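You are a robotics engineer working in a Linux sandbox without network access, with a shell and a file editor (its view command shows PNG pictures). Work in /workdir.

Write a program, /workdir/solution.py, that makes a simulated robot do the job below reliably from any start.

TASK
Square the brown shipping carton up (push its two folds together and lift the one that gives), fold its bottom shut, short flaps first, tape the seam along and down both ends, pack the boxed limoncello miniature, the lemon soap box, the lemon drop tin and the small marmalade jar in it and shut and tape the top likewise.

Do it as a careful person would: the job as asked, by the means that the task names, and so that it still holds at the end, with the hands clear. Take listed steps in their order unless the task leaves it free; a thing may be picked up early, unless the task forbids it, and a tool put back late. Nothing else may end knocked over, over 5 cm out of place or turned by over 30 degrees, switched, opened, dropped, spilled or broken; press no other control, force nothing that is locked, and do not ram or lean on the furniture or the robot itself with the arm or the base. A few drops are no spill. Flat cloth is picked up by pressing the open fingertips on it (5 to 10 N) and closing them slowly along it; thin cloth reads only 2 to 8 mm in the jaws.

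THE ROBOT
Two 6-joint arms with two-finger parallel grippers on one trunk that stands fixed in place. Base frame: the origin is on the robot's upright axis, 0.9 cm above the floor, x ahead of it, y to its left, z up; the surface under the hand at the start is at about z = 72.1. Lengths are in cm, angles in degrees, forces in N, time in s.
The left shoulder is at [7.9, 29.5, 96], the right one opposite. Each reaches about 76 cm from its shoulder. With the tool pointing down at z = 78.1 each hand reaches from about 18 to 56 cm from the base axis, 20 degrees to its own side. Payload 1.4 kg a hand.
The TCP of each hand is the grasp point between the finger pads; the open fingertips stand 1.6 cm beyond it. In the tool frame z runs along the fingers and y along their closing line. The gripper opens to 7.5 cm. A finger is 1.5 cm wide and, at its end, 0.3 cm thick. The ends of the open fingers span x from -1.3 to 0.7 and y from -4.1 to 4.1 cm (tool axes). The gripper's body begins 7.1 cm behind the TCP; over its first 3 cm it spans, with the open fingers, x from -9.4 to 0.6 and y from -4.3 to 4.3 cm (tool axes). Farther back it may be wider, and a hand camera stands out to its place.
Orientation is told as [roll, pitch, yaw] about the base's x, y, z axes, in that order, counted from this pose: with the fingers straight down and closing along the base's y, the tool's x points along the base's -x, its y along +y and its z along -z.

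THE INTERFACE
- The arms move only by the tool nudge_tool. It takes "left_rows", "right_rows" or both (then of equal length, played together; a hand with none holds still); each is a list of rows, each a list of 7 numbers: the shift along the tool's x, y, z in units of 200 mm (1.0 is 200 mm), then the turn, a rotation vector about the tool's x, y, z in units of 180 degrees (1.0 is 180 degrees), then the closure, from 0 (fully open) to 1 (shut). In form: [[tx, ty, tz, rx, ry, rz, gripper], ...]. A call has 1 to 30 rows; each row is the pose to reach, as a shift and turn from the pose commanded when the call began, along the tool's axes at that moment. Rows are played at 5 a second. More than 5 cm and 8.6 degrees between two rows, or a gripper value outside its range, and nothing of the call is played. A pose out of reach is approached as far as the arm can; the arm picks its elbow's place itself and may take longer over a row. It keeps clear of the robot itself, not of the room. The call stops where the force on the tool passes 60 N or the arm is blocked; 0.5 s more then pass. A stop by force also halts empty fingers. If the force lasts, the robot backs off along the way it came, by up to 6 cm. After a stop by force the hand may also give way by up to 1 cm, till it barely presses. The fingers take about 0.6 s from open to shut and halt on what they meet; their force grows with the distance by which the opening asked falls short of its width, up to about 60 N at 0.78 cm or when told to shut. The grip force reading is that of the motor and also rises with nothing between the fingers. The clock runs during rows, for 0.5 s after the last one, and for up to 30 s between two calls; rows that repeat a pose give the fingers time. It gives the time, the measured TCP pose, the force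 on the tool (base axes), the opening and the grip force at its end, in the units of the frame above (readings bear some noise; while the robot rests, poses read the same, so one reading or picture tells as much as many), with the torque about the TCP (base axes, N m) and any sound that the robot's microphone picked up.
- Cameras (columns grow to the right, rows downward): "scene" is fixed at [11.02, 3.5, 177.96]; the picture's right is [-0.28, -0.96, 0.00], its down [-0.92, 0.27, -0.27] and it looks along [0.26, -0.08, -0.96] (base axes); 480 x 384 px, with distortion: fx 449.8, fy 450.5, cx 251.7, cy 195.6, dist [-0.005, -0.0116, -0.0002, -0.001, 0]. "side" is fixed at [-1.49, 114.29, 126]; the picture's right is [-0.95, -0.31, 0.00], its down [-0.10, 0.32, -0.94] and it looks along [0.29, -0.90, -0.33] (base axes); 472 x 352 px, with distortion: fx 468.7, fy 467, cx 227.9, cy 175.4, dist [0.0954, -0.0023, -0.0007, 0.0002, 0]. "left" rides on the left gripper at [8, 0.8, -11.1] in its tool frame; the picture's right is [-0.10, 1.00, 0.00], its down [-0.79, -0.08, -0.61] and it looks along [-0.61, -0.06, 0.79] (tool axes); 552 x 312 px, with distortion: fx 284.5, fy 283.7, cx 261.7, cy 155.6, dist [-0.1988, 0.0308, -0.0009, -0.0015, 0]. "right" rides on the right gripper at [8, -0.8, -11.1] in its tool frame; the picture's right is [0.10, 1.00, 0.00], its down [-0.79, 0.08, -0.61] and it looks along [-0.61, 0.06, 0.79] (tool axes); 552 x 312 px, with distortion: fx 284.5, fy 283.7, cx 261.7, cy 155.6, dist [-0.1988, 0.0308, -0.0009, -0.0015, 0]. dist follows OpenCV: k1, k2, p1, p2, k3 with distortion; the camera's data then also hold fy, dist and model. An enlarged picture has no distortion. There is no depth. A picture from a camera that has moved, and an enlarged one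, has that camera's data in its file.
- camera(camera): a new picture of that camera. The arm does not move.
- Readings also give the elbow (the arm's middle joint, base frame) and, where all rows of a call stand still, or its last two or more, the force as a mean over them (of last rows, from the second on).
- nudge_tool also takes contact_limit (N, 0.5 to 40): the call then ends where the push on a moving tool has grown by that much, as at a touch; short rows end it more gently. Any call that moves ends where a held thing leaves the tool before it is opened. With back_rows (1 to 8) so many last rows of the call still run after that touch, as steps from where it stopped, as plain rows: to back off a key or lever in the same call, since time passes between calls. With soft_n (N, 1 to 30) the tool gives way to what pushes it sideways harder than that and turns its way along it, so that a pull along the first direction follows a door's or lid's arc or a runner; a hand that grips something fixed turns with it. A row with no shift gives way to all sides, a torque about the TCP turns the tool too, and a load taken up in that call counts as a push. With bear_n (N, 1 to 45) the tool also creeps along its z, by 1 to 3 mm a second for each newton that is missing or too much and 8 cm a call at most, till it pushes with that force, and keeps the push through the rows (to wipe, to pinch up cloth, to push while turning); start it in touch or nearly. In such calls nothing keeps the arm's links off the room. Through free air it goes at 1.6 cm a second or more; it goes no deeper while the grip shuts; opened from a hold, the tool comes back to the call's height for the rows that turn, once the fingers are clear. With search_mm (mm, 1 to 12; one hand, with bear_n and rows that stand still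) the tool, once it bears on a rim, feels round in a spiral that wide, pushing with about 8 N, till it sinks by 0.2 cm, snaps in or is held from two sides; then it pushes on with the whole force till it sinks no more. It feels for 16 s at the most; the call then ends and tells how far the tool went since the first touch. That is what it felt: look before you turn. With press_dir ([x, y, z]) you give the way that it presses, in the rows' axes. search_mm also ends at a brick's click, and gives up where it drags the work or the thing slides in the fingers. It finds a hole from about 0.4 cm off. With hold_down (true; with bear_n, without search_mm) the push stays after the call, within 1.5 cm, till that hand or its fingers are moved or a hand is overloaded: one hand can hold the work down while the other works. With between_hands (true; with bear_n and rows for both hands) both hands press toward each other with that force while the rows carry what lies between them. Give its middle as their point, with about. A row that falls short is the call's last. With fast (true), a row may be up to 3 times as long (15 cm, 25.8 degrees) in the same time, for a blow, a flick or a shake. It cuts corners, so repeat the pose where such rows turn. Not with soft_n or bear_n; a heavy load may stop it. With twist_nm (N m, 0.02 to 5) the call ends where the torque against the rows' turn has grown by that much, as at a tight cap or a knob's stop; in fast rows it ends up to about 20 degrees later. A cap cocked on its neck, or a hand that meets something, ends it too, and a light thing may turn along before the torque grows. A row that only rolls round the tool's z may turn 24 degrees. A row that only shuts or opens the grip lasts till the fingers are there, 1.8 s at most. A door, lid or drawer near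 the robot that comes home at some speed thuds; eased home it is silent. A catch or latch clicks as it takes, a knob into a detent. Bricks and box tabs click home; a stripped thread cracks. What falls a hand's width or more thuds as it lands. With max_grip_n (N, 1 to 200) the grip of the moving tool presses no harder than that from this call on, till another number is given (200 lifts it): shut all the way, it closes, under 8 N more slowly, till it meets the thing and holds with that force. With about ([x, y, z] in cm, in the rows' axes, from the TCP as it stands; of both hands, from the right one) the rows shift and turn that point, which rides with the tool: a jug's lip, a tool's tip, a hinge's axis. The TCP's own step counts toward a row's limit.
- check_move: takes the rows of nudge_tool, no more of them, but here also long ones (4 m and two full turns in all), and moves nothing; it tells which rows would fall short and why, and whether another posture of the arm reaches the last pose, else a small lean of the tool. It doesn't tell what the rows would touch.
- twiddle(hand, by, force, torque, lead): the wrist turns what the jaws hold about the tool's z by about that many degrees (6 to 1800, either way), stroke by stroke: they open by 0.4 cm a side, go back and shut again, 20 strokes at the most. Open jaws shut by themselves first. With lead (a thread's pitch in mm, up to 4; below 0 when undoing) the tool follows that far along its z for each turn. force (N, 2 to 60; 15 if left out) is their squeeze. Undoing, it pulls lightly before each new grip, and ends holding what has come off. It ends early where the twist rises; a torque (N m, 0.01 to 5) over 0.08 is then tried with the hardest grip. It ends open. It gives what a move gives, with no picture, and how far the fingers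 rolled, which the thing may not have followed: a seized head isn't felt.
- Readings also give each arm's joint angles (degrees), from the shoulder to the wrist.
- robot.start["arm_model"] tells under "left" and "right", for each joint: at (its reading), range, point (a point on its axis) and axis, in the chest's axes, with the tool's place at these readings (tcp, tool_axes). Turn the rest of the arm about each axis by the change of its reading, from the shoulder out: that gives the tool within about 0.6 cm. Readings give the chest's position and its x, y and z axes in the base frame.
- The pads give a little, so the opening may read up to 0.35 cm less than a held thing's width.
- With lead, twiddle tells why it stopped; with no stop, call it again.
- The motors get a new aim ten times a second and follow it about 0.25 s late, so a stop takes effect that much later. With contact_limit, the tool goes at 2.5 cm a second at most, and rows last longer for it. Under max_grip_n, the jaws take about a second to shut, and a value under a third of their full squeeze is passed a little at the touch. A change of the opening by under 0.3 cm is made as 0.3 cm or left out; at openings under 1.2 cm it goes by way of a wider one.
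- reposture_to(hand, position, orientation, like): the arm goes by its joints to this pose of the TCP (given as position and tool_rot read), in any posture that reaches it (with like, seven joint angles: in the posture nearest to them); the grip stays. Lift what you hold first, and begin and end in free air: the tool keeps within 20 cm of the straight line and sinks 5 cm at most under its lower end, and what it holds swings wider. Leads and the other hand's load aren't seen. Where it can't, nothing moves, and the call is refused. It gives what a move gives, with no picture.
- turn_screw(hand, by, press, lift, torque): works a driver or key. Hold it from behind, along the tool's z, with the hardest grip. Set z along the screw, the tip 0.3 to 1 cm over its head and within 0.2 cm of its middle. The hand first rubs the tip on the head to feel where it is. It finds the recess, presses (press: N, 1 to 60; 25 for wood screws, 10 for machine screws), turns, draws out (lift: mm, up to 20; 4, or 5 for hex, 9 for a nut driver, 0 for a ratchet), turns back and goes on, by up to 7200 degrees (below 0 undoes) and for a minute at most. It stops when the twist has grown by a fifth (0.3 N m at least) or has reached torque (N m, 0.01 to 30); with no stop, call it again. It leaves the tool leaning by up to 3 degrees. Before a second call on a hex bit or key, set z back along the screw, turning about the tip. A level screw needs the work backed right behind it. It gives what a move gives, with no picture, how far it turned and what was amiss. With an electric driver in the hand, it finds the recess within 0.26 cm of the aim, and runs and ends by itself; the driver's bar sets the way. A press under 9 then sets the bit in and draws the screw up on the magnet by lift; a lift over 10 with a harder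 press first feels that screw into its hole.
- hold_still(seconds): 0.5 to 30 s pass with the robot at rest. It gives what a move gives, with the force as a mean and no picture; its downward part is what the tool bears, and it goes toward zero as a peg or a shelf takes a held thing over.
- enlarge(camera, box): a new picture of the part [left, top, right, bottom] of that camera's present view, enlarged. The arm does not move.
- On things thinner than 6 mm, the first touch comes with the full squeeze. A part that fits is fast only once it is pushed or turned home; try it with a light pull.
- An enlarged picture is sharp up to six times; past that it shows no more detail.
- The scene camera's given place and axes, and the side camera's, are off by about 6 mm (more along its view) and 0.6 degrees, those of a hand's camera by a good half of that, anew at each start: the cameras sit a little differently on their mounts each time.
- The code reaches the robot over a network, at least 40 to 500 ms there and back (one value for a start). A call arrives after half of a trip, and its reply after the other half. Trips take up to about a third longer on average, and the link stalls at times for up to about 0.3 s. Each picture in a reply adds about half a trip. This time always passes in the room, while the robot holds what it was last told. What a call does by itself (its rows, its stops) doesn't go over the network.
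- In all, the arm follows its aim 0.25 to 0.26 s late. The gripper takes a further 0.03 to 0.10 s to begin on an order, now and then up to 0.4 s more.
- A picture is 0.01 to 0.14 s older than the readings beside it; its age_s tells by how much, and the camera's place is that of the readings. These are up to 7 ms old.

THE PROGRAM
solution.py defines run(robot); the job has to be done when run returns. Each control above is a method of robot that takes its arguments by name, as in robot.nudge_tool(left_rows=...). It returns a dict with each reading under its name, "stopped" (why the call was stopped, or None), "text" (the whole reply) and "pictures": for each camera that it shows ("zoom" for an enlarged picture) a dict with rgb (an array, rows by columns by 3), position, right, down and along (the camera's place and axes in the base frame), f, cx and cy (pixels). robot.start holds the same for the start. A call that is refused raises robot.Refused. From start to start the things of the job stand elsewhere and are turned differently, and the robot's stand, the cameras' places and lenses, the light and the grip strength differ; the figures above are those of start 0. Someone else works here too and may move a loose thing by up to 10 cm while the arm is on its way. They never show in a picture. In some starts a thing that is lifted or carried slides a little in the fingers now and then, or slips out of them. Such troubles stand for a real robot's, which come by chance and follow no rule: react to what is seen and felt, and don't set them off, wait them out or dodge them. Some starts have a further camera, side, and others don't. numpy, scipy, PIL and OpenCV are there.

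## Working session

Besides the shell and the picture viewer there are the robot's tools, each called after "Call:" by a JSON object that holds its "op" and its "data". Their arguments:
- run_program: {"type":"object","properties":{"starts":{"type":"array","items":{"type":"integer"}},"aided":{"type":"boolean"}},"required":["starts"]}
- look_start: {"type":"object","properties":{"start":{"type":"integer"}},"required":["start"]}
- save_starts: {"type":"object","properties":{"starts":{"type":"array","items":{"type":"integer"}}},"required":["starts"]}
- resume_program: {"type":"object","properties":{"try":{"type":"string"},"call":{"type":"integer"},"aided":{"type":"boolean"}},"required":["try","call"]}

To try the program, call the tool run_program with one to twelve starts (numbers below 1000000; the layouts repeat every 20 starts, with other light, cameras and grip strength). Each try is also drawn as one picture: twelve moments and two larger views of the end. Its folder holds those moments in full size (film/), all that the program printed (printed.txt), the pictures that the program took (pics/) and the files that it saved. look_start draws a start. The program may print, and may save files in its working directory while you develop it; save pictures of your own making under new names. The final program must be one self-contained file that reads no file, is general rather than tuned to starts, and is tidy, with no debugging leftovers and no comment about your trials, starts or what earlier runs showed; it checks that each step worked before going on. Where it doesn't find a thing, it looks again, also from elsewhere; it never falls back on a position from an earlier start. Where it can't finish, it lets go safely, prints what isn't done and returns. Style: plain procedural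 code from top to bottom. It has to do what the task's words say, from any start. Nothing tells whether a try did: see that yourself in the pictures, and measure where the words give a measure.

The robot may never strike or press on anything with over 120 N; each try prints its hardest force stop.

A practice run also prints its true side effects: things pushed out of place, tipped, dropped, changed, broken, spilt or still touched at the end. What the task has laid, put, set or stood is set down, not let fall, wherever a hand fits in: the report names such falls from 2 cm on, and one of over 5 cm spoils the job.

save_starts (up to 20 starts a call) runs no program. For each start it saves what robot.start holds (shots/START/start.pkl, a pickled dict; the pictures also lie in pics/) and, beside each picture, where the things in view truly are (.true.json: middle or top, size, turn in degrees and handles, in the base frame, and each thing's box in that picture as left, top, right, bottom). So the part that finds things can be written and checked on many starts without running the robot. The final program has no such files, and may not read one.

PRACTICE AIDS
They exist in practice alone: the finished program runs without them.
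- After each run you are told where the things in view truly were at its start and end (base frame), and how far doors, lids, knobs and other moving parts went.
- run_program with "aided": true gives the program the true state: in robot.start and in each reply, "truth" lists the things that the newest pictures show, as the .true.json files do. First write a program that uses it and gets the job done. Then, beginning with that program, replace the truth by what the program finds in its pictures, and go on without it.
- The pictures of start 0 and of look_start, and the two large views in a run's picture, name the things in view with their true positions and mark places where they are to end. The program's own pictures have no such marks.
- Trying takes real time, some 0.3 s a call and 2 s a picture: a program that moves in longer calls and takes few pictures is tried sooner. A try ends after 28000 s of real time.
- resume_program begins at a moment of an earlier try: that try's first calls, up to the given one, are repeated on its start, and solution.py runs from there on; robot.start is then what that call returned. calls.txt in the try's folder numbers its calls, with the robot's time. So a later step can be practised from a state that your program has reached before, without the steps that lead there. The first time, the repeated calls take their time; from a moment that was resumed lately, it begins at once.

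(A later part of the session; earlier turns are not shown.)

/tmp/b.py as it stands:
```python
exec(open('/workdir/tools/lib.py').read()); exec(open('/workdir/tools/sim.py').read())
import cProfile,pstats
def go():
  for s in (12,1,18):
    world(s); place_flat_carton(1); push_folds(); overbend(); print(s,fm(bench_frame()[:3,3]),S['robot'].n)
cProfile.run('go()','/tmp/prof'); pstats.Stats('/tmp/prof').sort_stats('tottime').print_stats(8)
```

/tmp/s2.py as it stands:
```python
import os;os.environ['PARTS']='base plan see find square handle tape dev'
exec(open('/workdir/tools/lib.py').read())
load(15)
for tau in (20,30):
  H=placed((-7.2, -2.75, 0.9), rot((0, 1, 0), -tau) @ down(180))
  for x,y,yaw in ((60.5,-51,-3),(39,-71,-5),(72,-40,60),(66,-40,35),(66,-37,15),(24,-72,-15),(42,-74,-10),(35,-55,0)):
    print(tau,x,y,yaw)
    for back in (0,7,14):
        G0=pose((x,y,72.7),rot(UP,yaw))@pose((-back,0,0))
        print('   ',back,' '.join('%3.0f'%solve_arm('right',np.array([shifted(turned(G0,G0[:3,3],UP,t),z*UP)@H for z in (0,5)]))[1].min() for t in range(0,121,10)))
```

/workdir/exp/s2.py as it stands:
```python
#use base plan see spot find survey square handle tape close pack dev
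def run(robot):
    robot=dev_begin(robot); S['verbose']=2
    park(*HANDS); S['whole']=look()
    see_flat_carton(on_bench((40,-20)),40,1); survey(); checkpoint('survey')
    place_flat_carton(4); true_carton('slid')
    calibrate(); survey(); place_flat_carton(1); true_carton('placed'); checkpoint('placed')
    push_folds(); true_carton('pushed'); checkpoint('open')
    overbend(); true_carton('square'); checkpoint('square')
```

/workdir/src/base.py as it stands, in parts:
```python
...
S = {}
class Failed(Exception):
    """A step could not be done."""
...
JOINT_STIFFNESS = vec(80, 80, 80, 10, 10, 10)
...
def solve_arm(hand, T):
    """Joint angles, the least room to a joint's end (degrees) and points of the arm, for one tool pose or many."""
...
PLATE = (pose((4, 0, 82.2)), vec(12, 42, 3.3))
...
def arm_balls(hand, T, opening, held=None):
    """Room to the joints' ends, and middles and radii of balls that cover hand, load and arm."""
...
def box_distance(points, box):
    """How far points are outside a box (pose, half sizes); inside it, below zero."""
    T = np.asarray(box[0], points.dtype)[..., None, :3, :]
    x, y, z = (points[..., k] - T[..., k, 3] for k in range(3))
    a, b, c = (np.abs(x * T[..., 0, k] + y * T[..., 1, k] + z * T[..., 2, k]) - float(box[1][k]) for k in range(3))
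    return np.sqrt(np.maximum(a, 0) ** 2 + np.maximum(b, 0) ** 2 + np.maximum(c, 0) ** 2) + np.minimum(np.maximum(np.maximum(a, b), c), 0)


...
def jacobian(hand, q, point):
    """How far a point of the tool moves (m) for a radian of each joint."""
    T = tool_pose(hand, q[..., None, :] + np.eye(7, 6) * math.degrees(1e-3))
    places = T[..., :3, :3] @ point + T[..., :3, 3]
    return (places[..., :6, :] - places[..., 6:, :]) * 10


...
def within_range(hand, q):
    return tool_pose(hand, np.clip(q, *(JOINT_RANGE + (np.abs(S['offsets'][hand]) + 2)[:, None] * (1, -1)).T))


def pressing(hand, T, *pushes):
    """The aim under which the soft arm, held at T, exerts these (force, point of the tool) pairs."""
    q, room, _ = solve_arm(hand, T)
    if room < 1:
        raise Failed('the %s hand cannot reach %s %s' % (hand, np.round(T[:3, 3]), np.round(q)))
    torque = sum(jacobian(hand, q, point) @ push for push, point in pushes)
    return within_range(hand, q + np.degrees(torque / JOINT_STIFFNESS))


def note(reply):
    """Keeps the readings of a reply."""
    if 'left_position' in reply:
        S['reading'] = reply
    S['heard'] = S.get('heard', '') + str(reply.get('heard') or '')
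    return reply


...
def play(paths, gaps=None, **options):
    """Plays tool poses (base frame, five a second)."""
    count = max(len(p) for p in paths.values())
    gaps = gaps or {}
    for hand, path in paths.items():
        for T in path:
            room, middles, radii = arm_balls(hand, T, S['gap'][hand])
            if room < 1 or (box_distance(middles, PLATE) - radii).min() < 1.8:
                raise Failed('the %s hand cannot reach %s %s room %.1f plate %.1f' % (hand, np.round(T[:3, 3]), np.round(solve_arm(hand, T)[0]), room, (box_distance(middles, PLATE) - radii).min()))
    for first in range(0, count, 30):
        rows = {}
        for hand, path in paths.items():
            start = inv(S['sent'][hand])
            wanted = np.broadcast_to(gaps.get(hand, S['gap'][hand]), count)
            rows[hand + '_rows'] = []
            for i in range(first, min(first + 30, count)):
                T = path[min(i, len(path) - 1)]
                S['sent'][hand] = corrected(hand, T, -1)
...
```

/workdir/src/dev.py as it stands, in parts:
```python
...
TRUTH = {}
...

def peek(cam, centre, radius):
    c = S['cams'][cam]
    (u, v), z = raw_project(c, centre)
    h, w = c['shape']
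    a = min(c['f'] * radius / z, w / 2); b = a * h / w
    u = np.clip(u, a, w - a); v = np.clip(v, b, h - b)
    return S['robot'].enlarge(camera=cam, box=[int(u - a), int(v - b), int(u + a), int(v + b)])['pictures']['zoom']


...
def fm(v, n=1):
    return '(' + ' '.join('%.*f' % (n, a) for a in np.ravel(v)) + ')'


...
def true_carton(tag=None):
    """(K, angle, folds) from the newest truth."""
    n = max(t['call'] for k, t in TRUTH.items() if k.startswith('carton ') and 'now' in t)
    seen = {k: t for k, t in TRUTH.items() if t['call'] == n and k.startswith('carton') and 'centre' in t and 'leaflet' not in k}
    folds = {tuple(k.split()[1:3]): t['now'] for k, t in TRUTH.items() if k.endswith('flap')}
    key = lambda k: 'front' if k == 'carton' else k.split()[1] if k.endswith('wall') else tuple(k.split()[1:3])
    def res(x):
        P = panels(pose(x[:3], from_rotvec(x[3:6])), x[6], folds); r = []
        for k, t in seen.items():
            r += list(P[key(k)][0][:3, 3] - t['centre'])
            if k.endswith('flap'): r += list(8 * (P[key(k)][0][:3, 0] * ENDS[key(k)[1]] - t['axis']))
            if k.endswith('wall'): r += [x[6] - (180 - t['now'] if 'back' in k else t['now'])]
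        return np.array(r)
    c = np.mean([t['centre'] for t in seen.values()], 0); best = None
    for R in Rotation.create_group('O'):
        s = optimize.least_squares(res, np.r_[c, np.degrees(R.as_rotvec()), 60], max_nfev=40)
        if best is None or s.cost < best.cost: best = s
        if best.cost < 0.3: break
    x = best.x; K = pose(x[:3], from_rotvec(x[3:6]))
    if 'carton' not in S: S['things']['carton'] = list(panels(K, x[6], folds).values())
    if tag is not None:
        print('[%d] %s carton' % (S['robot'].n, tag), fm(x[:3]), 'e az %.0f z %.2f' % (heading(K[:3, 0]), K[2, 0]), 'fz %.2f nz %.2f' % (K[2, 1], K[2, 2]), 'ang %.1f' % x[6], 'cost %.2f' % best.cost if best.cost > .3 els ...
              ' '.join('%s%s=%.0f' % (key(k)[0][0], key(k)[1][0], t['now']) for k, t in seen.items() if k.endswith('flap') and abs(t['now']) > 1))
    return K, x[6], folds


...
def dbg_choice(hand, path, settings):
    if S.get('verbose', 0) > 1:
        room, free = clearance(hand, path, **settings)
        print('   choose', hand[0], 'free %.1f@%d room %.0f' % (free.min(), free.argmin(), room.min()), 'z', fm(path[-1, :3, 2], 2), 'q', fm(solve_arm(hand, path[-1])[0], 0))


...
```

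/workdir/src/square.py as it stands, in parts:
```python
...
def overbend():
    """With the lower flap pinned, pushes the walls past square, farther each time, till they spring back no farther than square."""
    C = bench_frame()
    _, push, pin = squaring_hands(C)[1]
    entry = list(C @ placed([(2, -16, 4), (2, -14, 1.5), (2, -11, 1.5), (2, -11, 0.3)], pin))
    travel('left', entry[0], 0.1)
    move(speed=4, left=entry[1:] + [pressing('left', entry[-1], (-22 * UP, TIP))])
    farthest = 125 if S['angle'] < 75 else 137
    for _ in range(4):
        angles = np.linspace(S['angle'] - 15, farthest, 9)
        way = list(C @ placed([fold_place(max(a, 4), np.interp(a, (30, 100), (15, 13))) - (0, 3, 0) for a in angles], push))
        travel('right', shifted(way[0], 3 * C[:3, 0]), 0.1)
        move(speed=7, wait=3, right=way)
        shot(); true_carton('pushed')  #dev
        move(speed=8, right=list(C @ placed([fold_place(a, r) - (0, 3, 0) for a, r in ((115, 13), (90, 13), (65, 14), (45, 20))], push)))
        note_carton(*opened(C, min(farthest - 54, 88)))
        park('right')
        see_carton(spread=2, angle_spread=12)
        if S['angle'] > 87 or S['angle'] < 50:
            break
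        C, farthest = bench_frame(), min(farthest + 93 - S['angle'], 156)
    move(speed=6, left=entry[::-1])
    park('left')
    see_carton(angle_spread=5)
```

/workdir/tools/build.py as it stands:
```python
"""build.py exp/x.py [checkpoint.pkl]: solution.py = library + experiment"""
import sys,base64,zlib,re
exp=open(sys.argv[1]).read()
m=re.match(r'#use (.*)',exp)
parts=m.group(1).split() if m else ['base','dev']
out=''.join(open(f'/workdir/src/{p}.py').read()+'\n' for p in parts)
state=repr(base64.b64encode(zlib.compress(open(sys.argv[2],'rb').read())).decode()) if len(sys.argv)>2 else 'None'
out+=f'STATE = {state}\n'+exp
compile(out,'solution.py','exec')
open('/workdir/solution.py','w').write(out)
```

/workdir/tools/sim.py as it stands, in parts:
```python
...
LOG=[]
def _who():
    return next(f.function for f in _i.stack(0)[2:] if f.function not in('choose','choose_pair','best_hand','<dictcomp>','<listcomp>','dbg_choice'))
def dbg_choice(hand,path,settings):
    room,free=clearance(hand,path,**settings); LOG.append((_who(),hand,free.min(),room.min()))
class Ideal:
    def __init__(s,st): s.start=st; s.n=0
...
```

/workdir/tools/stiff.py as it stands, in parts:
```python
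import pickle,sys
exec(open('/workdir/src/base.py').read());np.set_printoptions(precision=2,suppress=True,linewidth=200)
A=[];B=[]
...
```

```bash
cd /workdir; python3 - <<'E'
p='/workdir/src/base.py'; s=open(p).read()
a=s.index('def pressing'); b=s.index('def note(')
s=s[:a]+'''def reachable(hand, T):
    room, middles, radii = arm_balls(hand, T, S['gap'][hand])
    return room.min() >= 1 and (box_distance(middles, PLATE) - radii).min() >= 1.8


def pressing(hand, T, *pushes):
    """The aim under which the soft arm, held at T, exerts these (force, point of the tool) pairs, or as much of them as it can."""
    if not reachable(hand, T):
        return T
    q = solve_arm(hand, T)[0]
    give = np.degrees(sum(jacobian(hand, q, point) @ push for push, point in pushes) / JOINT_STIFFNESS)
    aims = (within_range(hand, q + share * give) for share in np.linspace(1, 0.1, 10))
    return next((aim for aim in aims if reachable(hand, aim)), T)


'''+s[b:]
a=s.index("        for T in path:\n            room, middles"); b=s.index("    for first in range(0, count, 30)")
s=s[:a]+'''        if not reachable(hand, np.array(path)):
            print('   unreachable', *[(fm(T[:3, 3]), fm(solve_arm(hand, T)[0], 0), '%.0f' % solve_arm(hand, T)[1]) for T in path if not reachable(hand, T)][:1])  #dev
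            raise Failed('the %s hand cannot reach where it should go' % hand)
'''+s[b:]
open(p,'w').write(s)
E
sed -i 's/(-22 \* UP, TIP)/(-17 * UP, TIP)/' src/square.py; python3 /tmp/b.py 2>&1 | cut -c1-150 | grep -v '^$' | tail -22
```

```text
12 (46.0 -32.0 72.7) 40
1 (43.1 -32.6 73.5) 41
18 (44.0 -18.0 72.5) 36
Mon Jan  4 07:25:28 2027    /tmp/prof
         32700574 function calls (32699894 primitive calls) in 25.093 seconds
   Ordered by: internal time
   List reduced from 378 to 8 due to restriction <8>
   ncalls  tottime  percall  cumtime  percall filename:lineno(function)
     1119    2.972    0.003    3.066    0.003 plan:110(slanted)
   399480    2.961    0.000    2.961    0.000 base:181(<genexpr>)
    99870    2.816    0.000    6.469    0.000 base:177(box_distance)
  5845912    1.084    0.000    1.084    0.000 {built-in method builtins.hasattr}
    12817    0.964    0.000    2.168    0.000 base:114(solve_arm)
   165426    0.787    0.000    0.787    0.000 {method 'reduce' of 'numpy.ufunc' objects}
```

```bash
cd /workdir; python3 - <<'E'
p='/workdir/src/dev.py'; s=open(p).read()
s=s.replace("    peek(cam, centre, radius)\n","    if TRUTH: peek(cam if cam in S['cams'] else 'scene', centre, radius)\n")
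s=s.replace('''    """(K, angle, folds) from the newest truth."""\n''','''    """(K, angle, folds) from the newest truth."""\n    if not TRUTH: return\n''')
s=s.replace("    if S.get('verbose', 0) > 1:\n        room, free","    if S.get('verbose', 0) > 2:\n        room, free")
open(p,'w').write(s)
p='/workdir/tools/sim.py'; s=open(p).read()
a=s.index('def _who'); b=s.index('def dbg_choice')
s=s[:a]+'''def _who():
    f=sys._getframe(2)
    while f.f_code.co_name in('choose','choose_pair','best_hand','<dictcomp>','<listcomp>'): f=f.f_back
    return f.f_code.co_name
'''+s[b:]
open(p,'w').write(s)
E
python3 tools/build.py exp/s2.py
```

```text
(no output)
```

Call:
{"op": "run_program", "data": {"starts": [9], "aided": true}}

```text
start 9: the program crashed; ended at 294 s after 113 calls; force stops 0; side effects: none; picture: runs/070_start9/film.png
truly, at the start (base frame, cm): boxed limoncello miniature middle [40.3, 16.9, 74.7], turned -107.0 degrees; brown shipping carton inside top [27.4, -15.9, 79.9], turned -11.0 degrees; lemon soap box middle [31.9, 20.0, 74.3], turned -107.0 degrees; lemon drop tin middle [52.3, 17.7, 74.4], turned -110.0 degrees; small marmalade jar middle [48.9, 8.5, 75.0], turned -110.0 degrees; terracotta tile middle [38.5, 60.7, 72.5], turned -95.0 degrees; brown shipping carton left wall middle [24.9, -10.9, 72.9], turned to 2.0 degrees (shut 90.0, open 0.0); brown shipping carton left top flap middle [26.5, -2.6, 72.9], turned to 0.0 degrees (shut 90.0, open 0.0); brown shipping carton left bottom flap middle [23.2, -19.2, 72.9], turned to 0.0 degrees (shut 90.0, open 0.0); brown shipping carton front top flap middle [30.0, -2.9, 72.2], turned to 0.0 degrees (shut 90.0, open 0.0); brown shipping carton front bottom flap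 middle [26.6, -20.3, 72.2], turned to 0.0 degrees (shut 90.0, open 0.0); brown shipping carton back wall middle [43.0, -14.5, 73.1], turned to 178.0 degrees (shut 90.0, open 0.0); brown shipping carton back top flap middle [44.7, -5.8, 73.1], turned to 0.0 degrees (shut 90.0, open 0.0); folded blue t-shirt middle [57.8, 58.2, 77.2], turned -95.0 degrees; brown shipping carton back bottom flap middle [41.3, -23.2, 73.1], turned to 0.0 degrees (shut 90.0, open 0.0); folded blue t-shirt middle [57.9, 57.7, 75.1], turned -93.0 degrees
truly, at the end (base frame, cm): brown shipping carton middle [44.5, -13.2, 72.2], turned -105.0 degrees; boxed limoncello miniature middle [40.3, 16.9, 74.7], turned -107.0 degrees; brown shipping carton inside top [40.2, -12.0, 79.9], turned -105.0 degrees; lemon soap box middle [31.9, 20.0, 74.3], turned -107.0 degrees; lemon drop tin middle [52.3, 17.7, 74.4], turned -110.0 degrees; small marmalade jar middle [48.9, 8.5, 75.0], turned -110.0 degrees
truly, parts that move: brown shipping carton left wall turns from 90 (shut) to 0 (open) degrees: 2 at the start, 2 to 2.1 on the way, 2 at the end; brown shipping carton left top flap turns from 90 (shut) to 0 (open) degrees: 0 at the start, 0 to 0.4 on the way, 0.3 at the end; brown shipping carton left bottom flap turns from 90 (shut) to 0 (open) degrees: 0 at the start, 0 to 0.4 on the way, 0.3 at the end; brown shipping carton front top flap turns from 90 (shut) to 0 (open) degrees: 0 at the start, 0 to 0 on the way, 0 at the end; brown shipping carton front bottom flap turns from 90 (shut) to 0 (open) degrees: 0 at the start, 0 to 0 on the way, 0 at the end; brown shipping carton back wall turns from 90 (shut) to 0 (open) degrees: 178 at the start, 177.9 to 178 on the way, 178 at the end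; brown shipping carton back top flap turns from 90 (shut) to 0 (open) degrees: 0 at the start, -0.5 to 0.5 on the way, 0.3 at the end; brown shipping carton back bottom flap turns from 90 (shut) to 0 (open) degrees: 0 at the start, 0 to 0.5 on the way, 0.3 at the end
) -113 0.0
   seek tin scene 0.82 (51.9 18.5 72.2) -113 0.0
   squaring place (44 -12 -110) 7.3 room 2.0; now (43 -13 -101) 4.9
   apart 6.2
   seek flat carton scene 0.77 (42.1 -19.4 71.4) -107 0.0
   squaring place (44 -12 -110) 7.3 room 2.0; now (44 -12 -107) 7.2
[94] placed carton (42.1 -20.2 72.7) e az -108 z -0.00 fz -0.00 nz 1.00 ang 2.0  
CHECKPOINT placed call 95 clock 245.6
 l (-11.3 -1.4 0.1)(3 19 11)  r (25.6 -0.6 0.4)(-8 -22 4) [100] 2 carton (42.4 -19.6 72.7) e az -107 z 0.00 fz -0.00 nz 1.00 ang 2.0  
 l (-11.4 -1.4 0.1)(4 20 11)  r (25.4 -0.2 2.6)(-8 -23 -0) [101] 12 carton (42.6 -19.6 73.8) e az -106 z 0.06 fz -0.00 nz 1.00 ang 2.0  
 l (-11.7 -1.4 0.1)(5 18 10)  r (24.7 1.4 5.8)(-4 -21 1) [102] 22 carton (43.5 -19.3 75.5) e az -104 z 0.15 fz 0.00 nz 0.99 ang 2.1  
 l (-12.1 -1.5 0.1)(6 14 10)  r (23.7 2.4 9.4)(-4 -18 4) [103] 35 carton (44.1 -18.9 77.3) e az -102 z 0.25 fz -0.00 nz 0.97 ang 2.1  
 l (-12.5 -1.5 0.0)(2 12 12)  r (22.1 3.7 13.0)(-3 -17 5) [104] 50 carton (45.0 -18.1 79.1) e az -100 z 0.35 fz -0.00 nz 0.94 ang 2.1  
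 l (-12.9 -1.5 -0.0)(4 11 13)  r (19.4 5.8 16.9)(-4 -17 7) [105] 65 carton (46.5 -17.0 81.2) e az -95 z 0.46 fz -0.00 nz 0.89 ang 2.1  
 l (-13.5 -1.7 -0.0)(3 10 11)  r (15.5 8.3 20.7)(-2 -17 10) [106] 80 carton (48.3 -15.2 83.2) e az -89 z 0.57 fz -0.00 nz 0.82 ang 2.1  
   seen (42.4 -19.7 72.2) az -105 (3.1) share 1.00 wide 0.0
[112] pushed carton (42.5 -20.5 72.7) e az -105 z -0.00 fz 0.00 nz 1.00 ang 2.0  
CHECKPOINT open call 113 clock 294.0
   unreachable ('(27.6 -9.5 76.7)', '(65 36 132 -38 90 -45)', '43')
Traceback (most recent call last):
  File "solution.py", line 1864, in run
    overbend(); true_carton('square'); checkpoint('square')
    ~~~~~~~~^^
  File "solution.py", line 1142, in overbend
    travel('left', entry[0], 0.1)
    ~~~~~~^^^^^^^^^^^^^^^^^^^^^^^
  File "solution.py", line 452, in travel
    play({hand: route(hand, S['aim'][hand], goal) + [goal]}, {hand: before if opening is None else opening})
    ~~~~^^^^^^^^^^^^^^^^^^^^^^^^^^^^^^^^^^^^^^^^^^^^^^^^^^^^^^^^^^^^^^^^^^^^^^^^^^^^^^^^^^^^^^^^^^^^^^^^^^^^
  File "solution.py", line 276, in play
    raise Failed('the %s hand cannot reach where it should go' % hand)
<run_path>.Failed: the left hand cannot reach where it should go
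```

```bash
cd /workdir; wc -l src/*.py exp/*.py tools/*.py; cat src/base.py
```

```text
   344 src/base.py
    26 src/close.py
   188 src/dev.py
   108 src/find.py
   274 src/handle.py
    81 src/pack.py
   161 src/plan.py
   191 src/see.py
    88 src/spot.py
   134 src/square.py
   128 src/survey.py
   119 src/tape.py
    22 exp/c1.py
    17 exp/e1.py
    37 exp/e10.py
    16 exp/e11.py
     8 exp/e12.py
    40 exp/e13.py
     8 exp/e14.py
    24 exp/e15.py
    10 exp/e16.py
     9 exp/e17.py
    12 exp/e18.py
    10 exp/e19.py
    12 exp/e2.py
    22 exp/e3.py
     7 exp/e4.py
    15 exp/e5.py
    33 exp/e6.py
    15 exp/e7.py
     5 exp/e8.py
    22 exp/e9.py
     8 exp/f1.py
    18 exp/f2.py
    28 exp/f3.py
    15 exp/f4.py
    20 exp/g1.py
    20 exp/g2.py
    10 exp/h1.py
    15 exp/h2.py
     7 exp/h3.py
     9 exp/h4.py
    24 exp/p1.py
    11 exp/p2.py
     5 exp/p3.py
    12 exp/s1.py
     9 exp/s2.py
    19 exp/t1.py
    24 exp/t2.py
     9 exp/t3.py
    15 exp/t4.py
    10 tools/build.py
    20 tools/cal0.py
    16 tools/cal1.py
    20 tools/cal2.py
    10 tools/cal3.py
     8 tools/cal4.py
    23 tools/dry.py
     5 tools/film.py
     9 tools/last.py
     8 tools/lg.py
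    35 tools/lib.py
    26 tools/maps.py
    17 tools/mont.py
    36 tools/sim.py
    14 tools/stiff.py
    20 tools/tips.py
  2741 total
import itertools
import math

import cv2
import numpy as np
from scipy import ndimage, optimize
from scipy.spatial.transform import Rotation

HANDS = ('left', 'right')
SIDE = {'left': 1.0, 'right': -1.0}
UP = np.array([0.0, 0.0, 1.0])
FINGERS_DOWN = np.diag([-1.0, 1.0, -1.0])
FULL_GAP, BENCH_HEIGHT = 7.5, 72.6
S = {}


class Failed(Exception):
    """A step could not be done."""


class Slipped(Failed):
    """What a hand held has left it."""


# ---------------------------------------------------------------- poses

def vec(*a):
    return np.array(a, float)


def unit(v):
    v = np.asarray(v, float)
    return v / (np.linalg.norm(v) + 1e-12)


def rot(axis, degrees):
    return cv2.Rodrigues(unit(axis) * math.radians(degrees))[0]


def rotvec(R):
    return np.degrees(Rotation.from_matrix(R).as_rotvec())


def from_rotvec(v):
    return cv2.Rodrigues(np.radians(np.asarray(v, float)))[0]


def pose(p=(0, 0, 0), R=np.eye(3)):
    """A 4 x 4 pose, or a stack of them."""
    T = np.zeros(np.broadcast_shapes(np.shape(p)[:-1], np.shape(R)[:-2]) + (4, 4))
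    T[..., :3, :3], T[..., :3, 3], T[..., 3, 3] = R, p, 1
    return T


def inv(T):
    return pose(-T[:3, :3].T @ T[:3, 3], T[:3, :3].T)


def at(T, p):
    return np.asarray(p, float) @ T[:3, :3].T + T[:3, 3]


def shifted(T, d):
    return pose(T[:3, 3] + d, T[:3, :3])


def turned(T, point, axis, degrees):
    R = rot(axis, degrees)
    return pose(point + R @ (T[:3, 3] - point), R @ T[:3, :3])


def axes(z, x):
    """Rotation whose z is given and whose x is as near as possible to the given one."""
    z = unit(z)
    x = unit(np.asarray(x, float) - z * np.dot(x, z))
    return np.column_stack([x, np.cross(z, x), z])


def down(yaw=0.0):
    return rot(UP, yaw) @ FINGERS_DOWN


def heading(v):
    return math.degrees(math.atan2(v[1], v[0]))


def toward(degrees):
    return vec(math.cos(math.radians(degrees)), math.sin(math.radians(degrees)), 0)


def wrap(a, period=360.0):
    return (a + period / 2) % period - period / 2


def between(A, B, t):
    return pose(A[:3, 3] * (1 - t) + B[:3, 3] * t, A[:3, :3] @ from_rotvec(t * rotvec(A[:3, :3].T @ B[:3, :3])))


def apart(A, B):
    return np.linalg.norm(A[:3, 3] - B[:3, 3]), np.linalg.norm(rotvec(A[:3, :3].T @ B[:3, :3]))


# ---------------------------------------------------------------- the arms

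JOINT_RANGE = np.array([[-148, 173], [-88, 118], [2, 175], [-88, 88], [2, 178], [-118, 118]], float)
UPPER_ARM, FOREARM, ELBOW_OFFSET, WRIST_LINK = 26.4, 25.22, 13.76, 7.4
JOINT_STIFFNESS = vec(80, 80, 80, 10, 10, 10)
MOST_LAG = vec(4, 4, 4, 12, 12, 8)
TIP = vec(0.5, 0, 1.6)
SAG = vec(0, 2.5, 0.3, 4.5, 3, 0)
WRIST_IN_TOOL = vec(-4.4, 0, -16.63)


def solve_arm(hand, T):
    """Joint angles, the least room to a joint's end (degrees) and points of the arm, for one tool pose or many."""
    side = SIDE[hand]
    foot = vec(6, 30 * side, 96)
    x, y, z = T[..., :3, 0], T[..., :3, 1], T[..., :3, 2]
    wrist = T[..., :3, 3] + T[..., :3, :3] @ WRIST_IN_TOOL
    azimuth = np.arctan2(wrist[..., 1] - foot[1], wrist[..., 0] - foot[0])
    out = np.stack([np.cos(azimuth), np.sin(azimuth), 0 * azimuth], -1)
    across = np.stack([-out[..., 1], out[..., 0], out[..., 2]], -1)

    def way(angle):
        return out * np.sin(angle)[..., None] + UP * np.cos(angle)[..., None]

    lean = np.arcsin(np.clip((z * across).sum(-1), -1, 1))
    pitch = np.arctan2((z * out).sum(-1), z[..., 2]) % (2 * math.pi)
    shoulder = foot + 2 * out
    bend = wrist - WRIST_LINK * way(pitch)
    r, h = ((bend - shoulder) * out).sum(-1), bend[..., 2] - foot[2]
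    span = np.hypot(r, h)
    knee = np.arccos(np.clip((span ** 2 - UPPER_ARM ** 2 - FOREARM ** 2) / (2 * UPPER_ARM * FOREARM), -1, 1))
    lift = np.arctan2(r, h) - np.arctan2(FOREARM * np.sin(knee), UPPER_ARM + FOREARM * np.cos(knee))
    back = way(pitch + math.pi / 2)
    roll = np.arctan2((back * y).sum(-1), (back * x).sum(-1))
    knee = knee + math.radians(ELBOW_OFFSET)
    q = np.degrees(np.stack([-side * azimuth, lift, knee, pitch - lift - knee, math.pi / 2 + side * lean, side * roll], -1))
    ends = JOINT_RANGE + np.abs(S['offsets'][hand])[:, None] * (1, -1)
    room = np.minimum(np.minimum(q - ends[:, 0], ends[:, 1] - q).min(-1), 6 * (UPPER_ARM + FOREARM - span))
    elbow = shoulder + UPPER_ARM * way(lift)
    crook = elbow + 6 * way(lift + knee - math.pi / 2) + 3 * way(lift + knee)
    return q, room, np.stack([shoulder, elbow, crook, bend, bend - 5.5 * back, wrist - 6 * back, wrist], -2)


ARM_CHAIN = np.array([(1 - t) * np.eye(7)[a] + t * np.eye(7)[b] for a, b, ts in (
    (0, 1, (0.4, 0.6, 0.8, 1)), (2, 3, (0, 0.2, 0.4, 0.6, 0.8, 1)), (4, 5, (0.3, 1)), (5, 6, (1,))) for t in ts])
ARM_RADII = vec(3.8, 3.8, 4, 4.8, 4.2, 3.6, 3.4, 3.4, 3.6, 4.2, 3, 3.7, 3.5)
PLATE = (pose((4, 0, 82.2)), vec(12, 42, 3.3))


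FINGER = np.array([(0.45, 1.4, 0.2), (0.3, 0, 0.3), (-1, 0, 0.3), (-1.8, -0.9, 0.4), (0.1, -1.8, 0.55), (-2.6, -1.8, 0.55), (-0.1, -2.8, 0.7),
                   (-3.6, -2.8, 0.7), (-0.3, -3.8, 0.9), (-2.3, -3.8, 0.9), (-4.6, -3.8, 0.9), (-6.3, -5, 1), (-0.5, -6, 1.2), (-3, -6, 1.2),
                   (-5.6, -6, 1.2), (-8.2, -6.2, 1.2)])
PALM = 2 * len(FINGER)


def hand_balls(hand, opening):
    """Balls (tool frame, with radius) that cover the hand: the fingers from their tips on, then from PALM on the rest."""
    balls = [(x, s * (opening / 2 + 0.8 * r), z, r) for x, z, r in FINGER for s in (1, -1)]
    balls += [(x, y, -7.8, 1.2) for x in (-0.5, -4.4, -8.3) for y in (-3.4, 0, 3.4)]
    balls += [(-4.4, 0, -10.5, 3.1), (-4.4, 0, -13.5, 3.1), (-8, 0, -9.8, 1.6)]
    balls += [(x, 0.8 * SIDE[hand], -12.4, r) for x, r in ((1, 0.9), (3.5, 0.9), (6, 0.9), (9, 2.0))]
    return np.array(balls)


def arm_balls(hand, T, opening, held=None):
    """Room to the joints' ends, and middles and radii of balls that cover hand, load and arm."""
    _, room, points = solve_arm(hand, T)
    local = hand_balls(hand, opening)
    if held is not None:
        local = np.vstack([local, held])
    middles = local[:, :3] @ np.swapaxes(T[..., :3, :3], -1, -2) + T[..., None, :3, 3]
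    return room, np.concatenate([middles, ARM_CHAIN @ points], -2), np.r_[local[:, 3], ARM_RADII]


def box_distance(points, box):
    """How far points are outside a box (pose, half sizes); inside it, below zero."""
    T = np.asarray(box[0], points.dtype)[..., None, :3, :]
    x, y, z = (points[..., k] - T[..., k, 3] for k in range(3))
    a, b, c = (np.abs(x * T[..., 0, k] + y * T[..., 1, k] + z * T[..., 2, k]) - float(box[1][k]) for k in range(3))
    return np.sqrt(np.maximum(a, 0) ** 2 + np.maximum(b, 0) ** 2 + np.maximum(c, 0) ** 2) + np.minimum(np.maximum(np.maximum(a, b), c), 0)


def tool_pose(hand, q):
    """The tool pose at these joint angles, for one set or many."""
    side = SIDE[hand]
    q = np.radians(q)[..., None]
    out = np.cos(q[..., 0, :]) * vec(1, 0, 0) - side * np.sin(q[..., 0, :]) * vec(0, 1, 0)
    across = np.cross(UP, out)
    upper, fore, link = [out * np.sin(a) + UP * np.cos(a) for a in (
        q[..., 1, :], q[..., 1:3, :].sum(-2) - math.radians(ELBOW_OFFSET), q[..., 1:4, :].sum(-2))]
    wrist = vec(6, 30 * side, 96) + 2 * out + UPPER_ARM * upper + FOREARM * fore + WRIST_LINK * link
    z = link * np.sin(q[..., 4, :]) - side * across * np.cos(q[..., 4, :])
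    back = np.cross(across, link)
    x = back * np.cos(q[..., 5, :]) - side * np.cross(z, back) * np.sin(q[..., 5, :])
    R = np.stack([x, np.cross(z, x), z], -1)
    return pose(wrist - R @ WRIST_IN_TOOL, R)


def eased(hand, T):
    """The poses, with the fingers tilted away from the shoulder as far as it takes to reach them with room to spare."""
    out = (T[..., :3, 3] - vec(6, 30 * SIDE[hand], 0)) * vec(1, 1, 0)
    axis = np.cross(out, UP) / np.linalg.norm(out, axis=-1, keepdims=True)
    for _ in range(5):
        tilt = np.clip(0.5 * (9 - solve_arm(hand, T)[1]), 0, 6)[..., None] * axis
        T = pose(T[..., :3, 3], Rotation.from_rotvec(tilt.reshape(-1, 3), degrees=True).as_matrix().reshape(T[..., :3, :3].shape) @ T[..., :3, :3])
    return T


def jacobian(hand, q, point):
    """How far a point of the tool moves (m) for a radian of each joint."""
    T = tool_pose(hand, q[..., None, :] + np.eye(7, 6) * math.degrees(1e-3))
    places = T[..., :3, :3] @ point + T[..., :3, 3]
    return (places[..., :6, :] - places[..., 6:, :]) * 10


def corrected(hand, T, sense=1):
    """The true pose for one that the motors read; with sense -1, the reverse."""
    q = solve_arm(hand, T)[0]
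    return tool_pose(hand, q + sense * (S['offsets'][hand] - SAG * jacobian(hand, q, vec(-3, 0, -10))[..., 2]))


def within_range(hand, q):
    return tool_pose(hand, np.clip(q, *(JOINT_RANGE + (np.abs(S['offsets'][hand]) + 2)[:, None] * (1, -1)).T))


def reachable(hand, T):
    room, middles, radii = arm_balls(hand, T, S['gap'][hand])
    return room.min() >= 1 and (box_distance(middles, PLATE) - radii).min() >= 1.8


def pressing(hand, T, *pushes):
    """The aim under which the soft arm, held at T, exerts these (force, point of the tool) pairs, or as much of them as it can."""
    if not reachable(hand, T):
        return T
    q = solve_arm(hand, T)[0]
    give = np.degrees(sum(jacobian(hand, q, point) @ push for push, point in pushes) / JOINT_STIFFNESS)
    aims = (within_range(hand, q + share * give) for share in np.linspace(1, 0.1, 10))
    return next((aim for aim in aims if reachable(hand, aim)), T)


def note(reply):
    """Keeps the readings of a reply."""
    if 'left_position' in reply:
        S['reading'] = reply
    S['heard'] = S.get('heard', '') + str(reply.get('heard') or '')
    return reply


def read_pose(hand):
    r = S['reading']
    turn = Rotation.from_euler('xyz', r[hand + '_tool_rot'], degrees=True).as_matrix()
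    return pose(r[hand + '_position'], turn @ FINGERS_DOWN)


def measured(hand):
    return corrected(hand, read_pose(hand))


def gap(hand):
    return S['reading'][hand + '_finger_gap']


def force(hand):
    return np.array(S['reading'][hand + '_force'], float)


def play(paths, gaps=None, **options):
    """Plays tool poses (base frame, five a second)."""
    count = max(len(p) for p in paths.values())
    gaps = gaps or {}
    for hand, path in paths.items():
        if not reachable(hand, np.array(path)):
            print('   unreachable', *[(fm(T[:3, 3]), fm(solve_arm(hand, T)[0], 0), '%.0f' % solve_arm(hand, T)[1]) for T in path if not reachable(hand, T)][:1])  #dev
            raise Failed('the %s hand cannot reach where it should go' % hand)
    for first in range(0, count, 30):
        rows = {}
        for hand, path in paths.items():
            start = inv(S['sent'][hand])
            wanted = np.broadcast_to(gaps.get(hand, S['gap'][hand]), count)
            rows[hand + '_rows'] = []
            for i in range(first, min(first + 30, count)):
                T = path[min(i, len(path) - 1)]
                S['sent'][hand] = corrected(hand, T, -1)
                step = start @ S['sent'][hand]
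                rows[hand + '_rows'].append([float(v) for v in (*step[:3, 3] / 20, *rotvec(step[:3, :3]) / 180,
                                                                np.clip(1 - wanted[i] / FULL_GAP, 0, 1))])
            S['aim'][hand], S['gap'][hand] = T, float(wanted[i])
        reply = note(S['robot'].nudge_tool(**rows, **options))
        if 'out of reach' in reply['text']:
            raise Failed('a hand fell short')
        if reply['stopped']:
            for hand in paths:
                S['aim'][hand], S['sent'][hand] = measured(hand), read_pose(hand)
            if 'left the tool' not in reply['text']:
                raise Failed('a hand met something')
            if any(S['held'][hand] is not None for hand in paths):
                raise Slipped('a thing slipped out of the fingers')
            return move(4, 20, wait=2, **{hand: path[-1] for hand, path in paths.items()})


def move(speed=15.0, turn_speed=40.0, gaps=None, wait=0, options=None, **goals):
    """Takes one hand or both together along straight lines through the given poses."""
    goals = {hand: g if isinstance(g, list) else [g] for hand, g in goals.items()}
    paths = {hand: [] for hand in goals}
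    last = {hand: S['aim'][hand] for hand in goals}
    for k in range(max(len(g) for g in goals.values())):
        ends = {hand: g[min(k, len(g) - 1)] for hand, g in goals.items()}
        lengths = [apart(last[hand], ends[hand]) for hand in goals]
        n = max(1, *(math.ceil(max(d * 5 / speed, a * 5 / turn_speed) - 1e-6) for d, a in lengths))
        for hand in goals:
            paths[hand] += [between(last[hand], ends[hand], (i + 1) / n) for i in range(n)]
        last = ends
    for hand in goals:
        paths[hand] += [last[hand]] * wait
    play(paths, gaps, **(options or {}))


def follow(speed=6.0, **paths):
    """Goes through the poses one by one, each time aiming ahead by as much as the soft joints last fell short."""
    lag = {hand: np.zeros(6) for hand in paths}
    for step in zip(*paths.values()):
        move(speed, **{hand: within_range(hand, solve_arm(hand, T)[0] + lag[hand]) for hand, T in zip(paths, step)})
        for hand in paths:
            lag[hand] = np.clip(solve_arm(hand, S['aim'][hand])[0] - solve_arm(hand, measured(hand))[0], -MOST_LAG, MOST_LAG)


def grip(wait=3, options=None, **gaps):
    play({hand: [S['aim'][hand]] * wait for hand in gaps}, gaps, **(options or {}))


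def begin(robot):
    S.clear()
    S['robot'] = robot
    note(robot.start)
    S['offsets'] = {hand: np.zeros(6) for hand in HANDS}
    S['mounts'] = {camera: np.eye(4) for camera in HANDS + ('scene',)}
    S['sent'] = {hand: read_pose(hand) for hand in HANDS}
    S['aim'] = {hand: measured(hand) for hand in HANDS}
    S['gap'] = {hand: FULL_GAP for hand in HANDS}
    S['held'] = {hand: None for hand in HANDS}
    S['things'], S['poses'], S['folds'], S['table'] = {}, {}, {}, BENCH_HEIGHT
```

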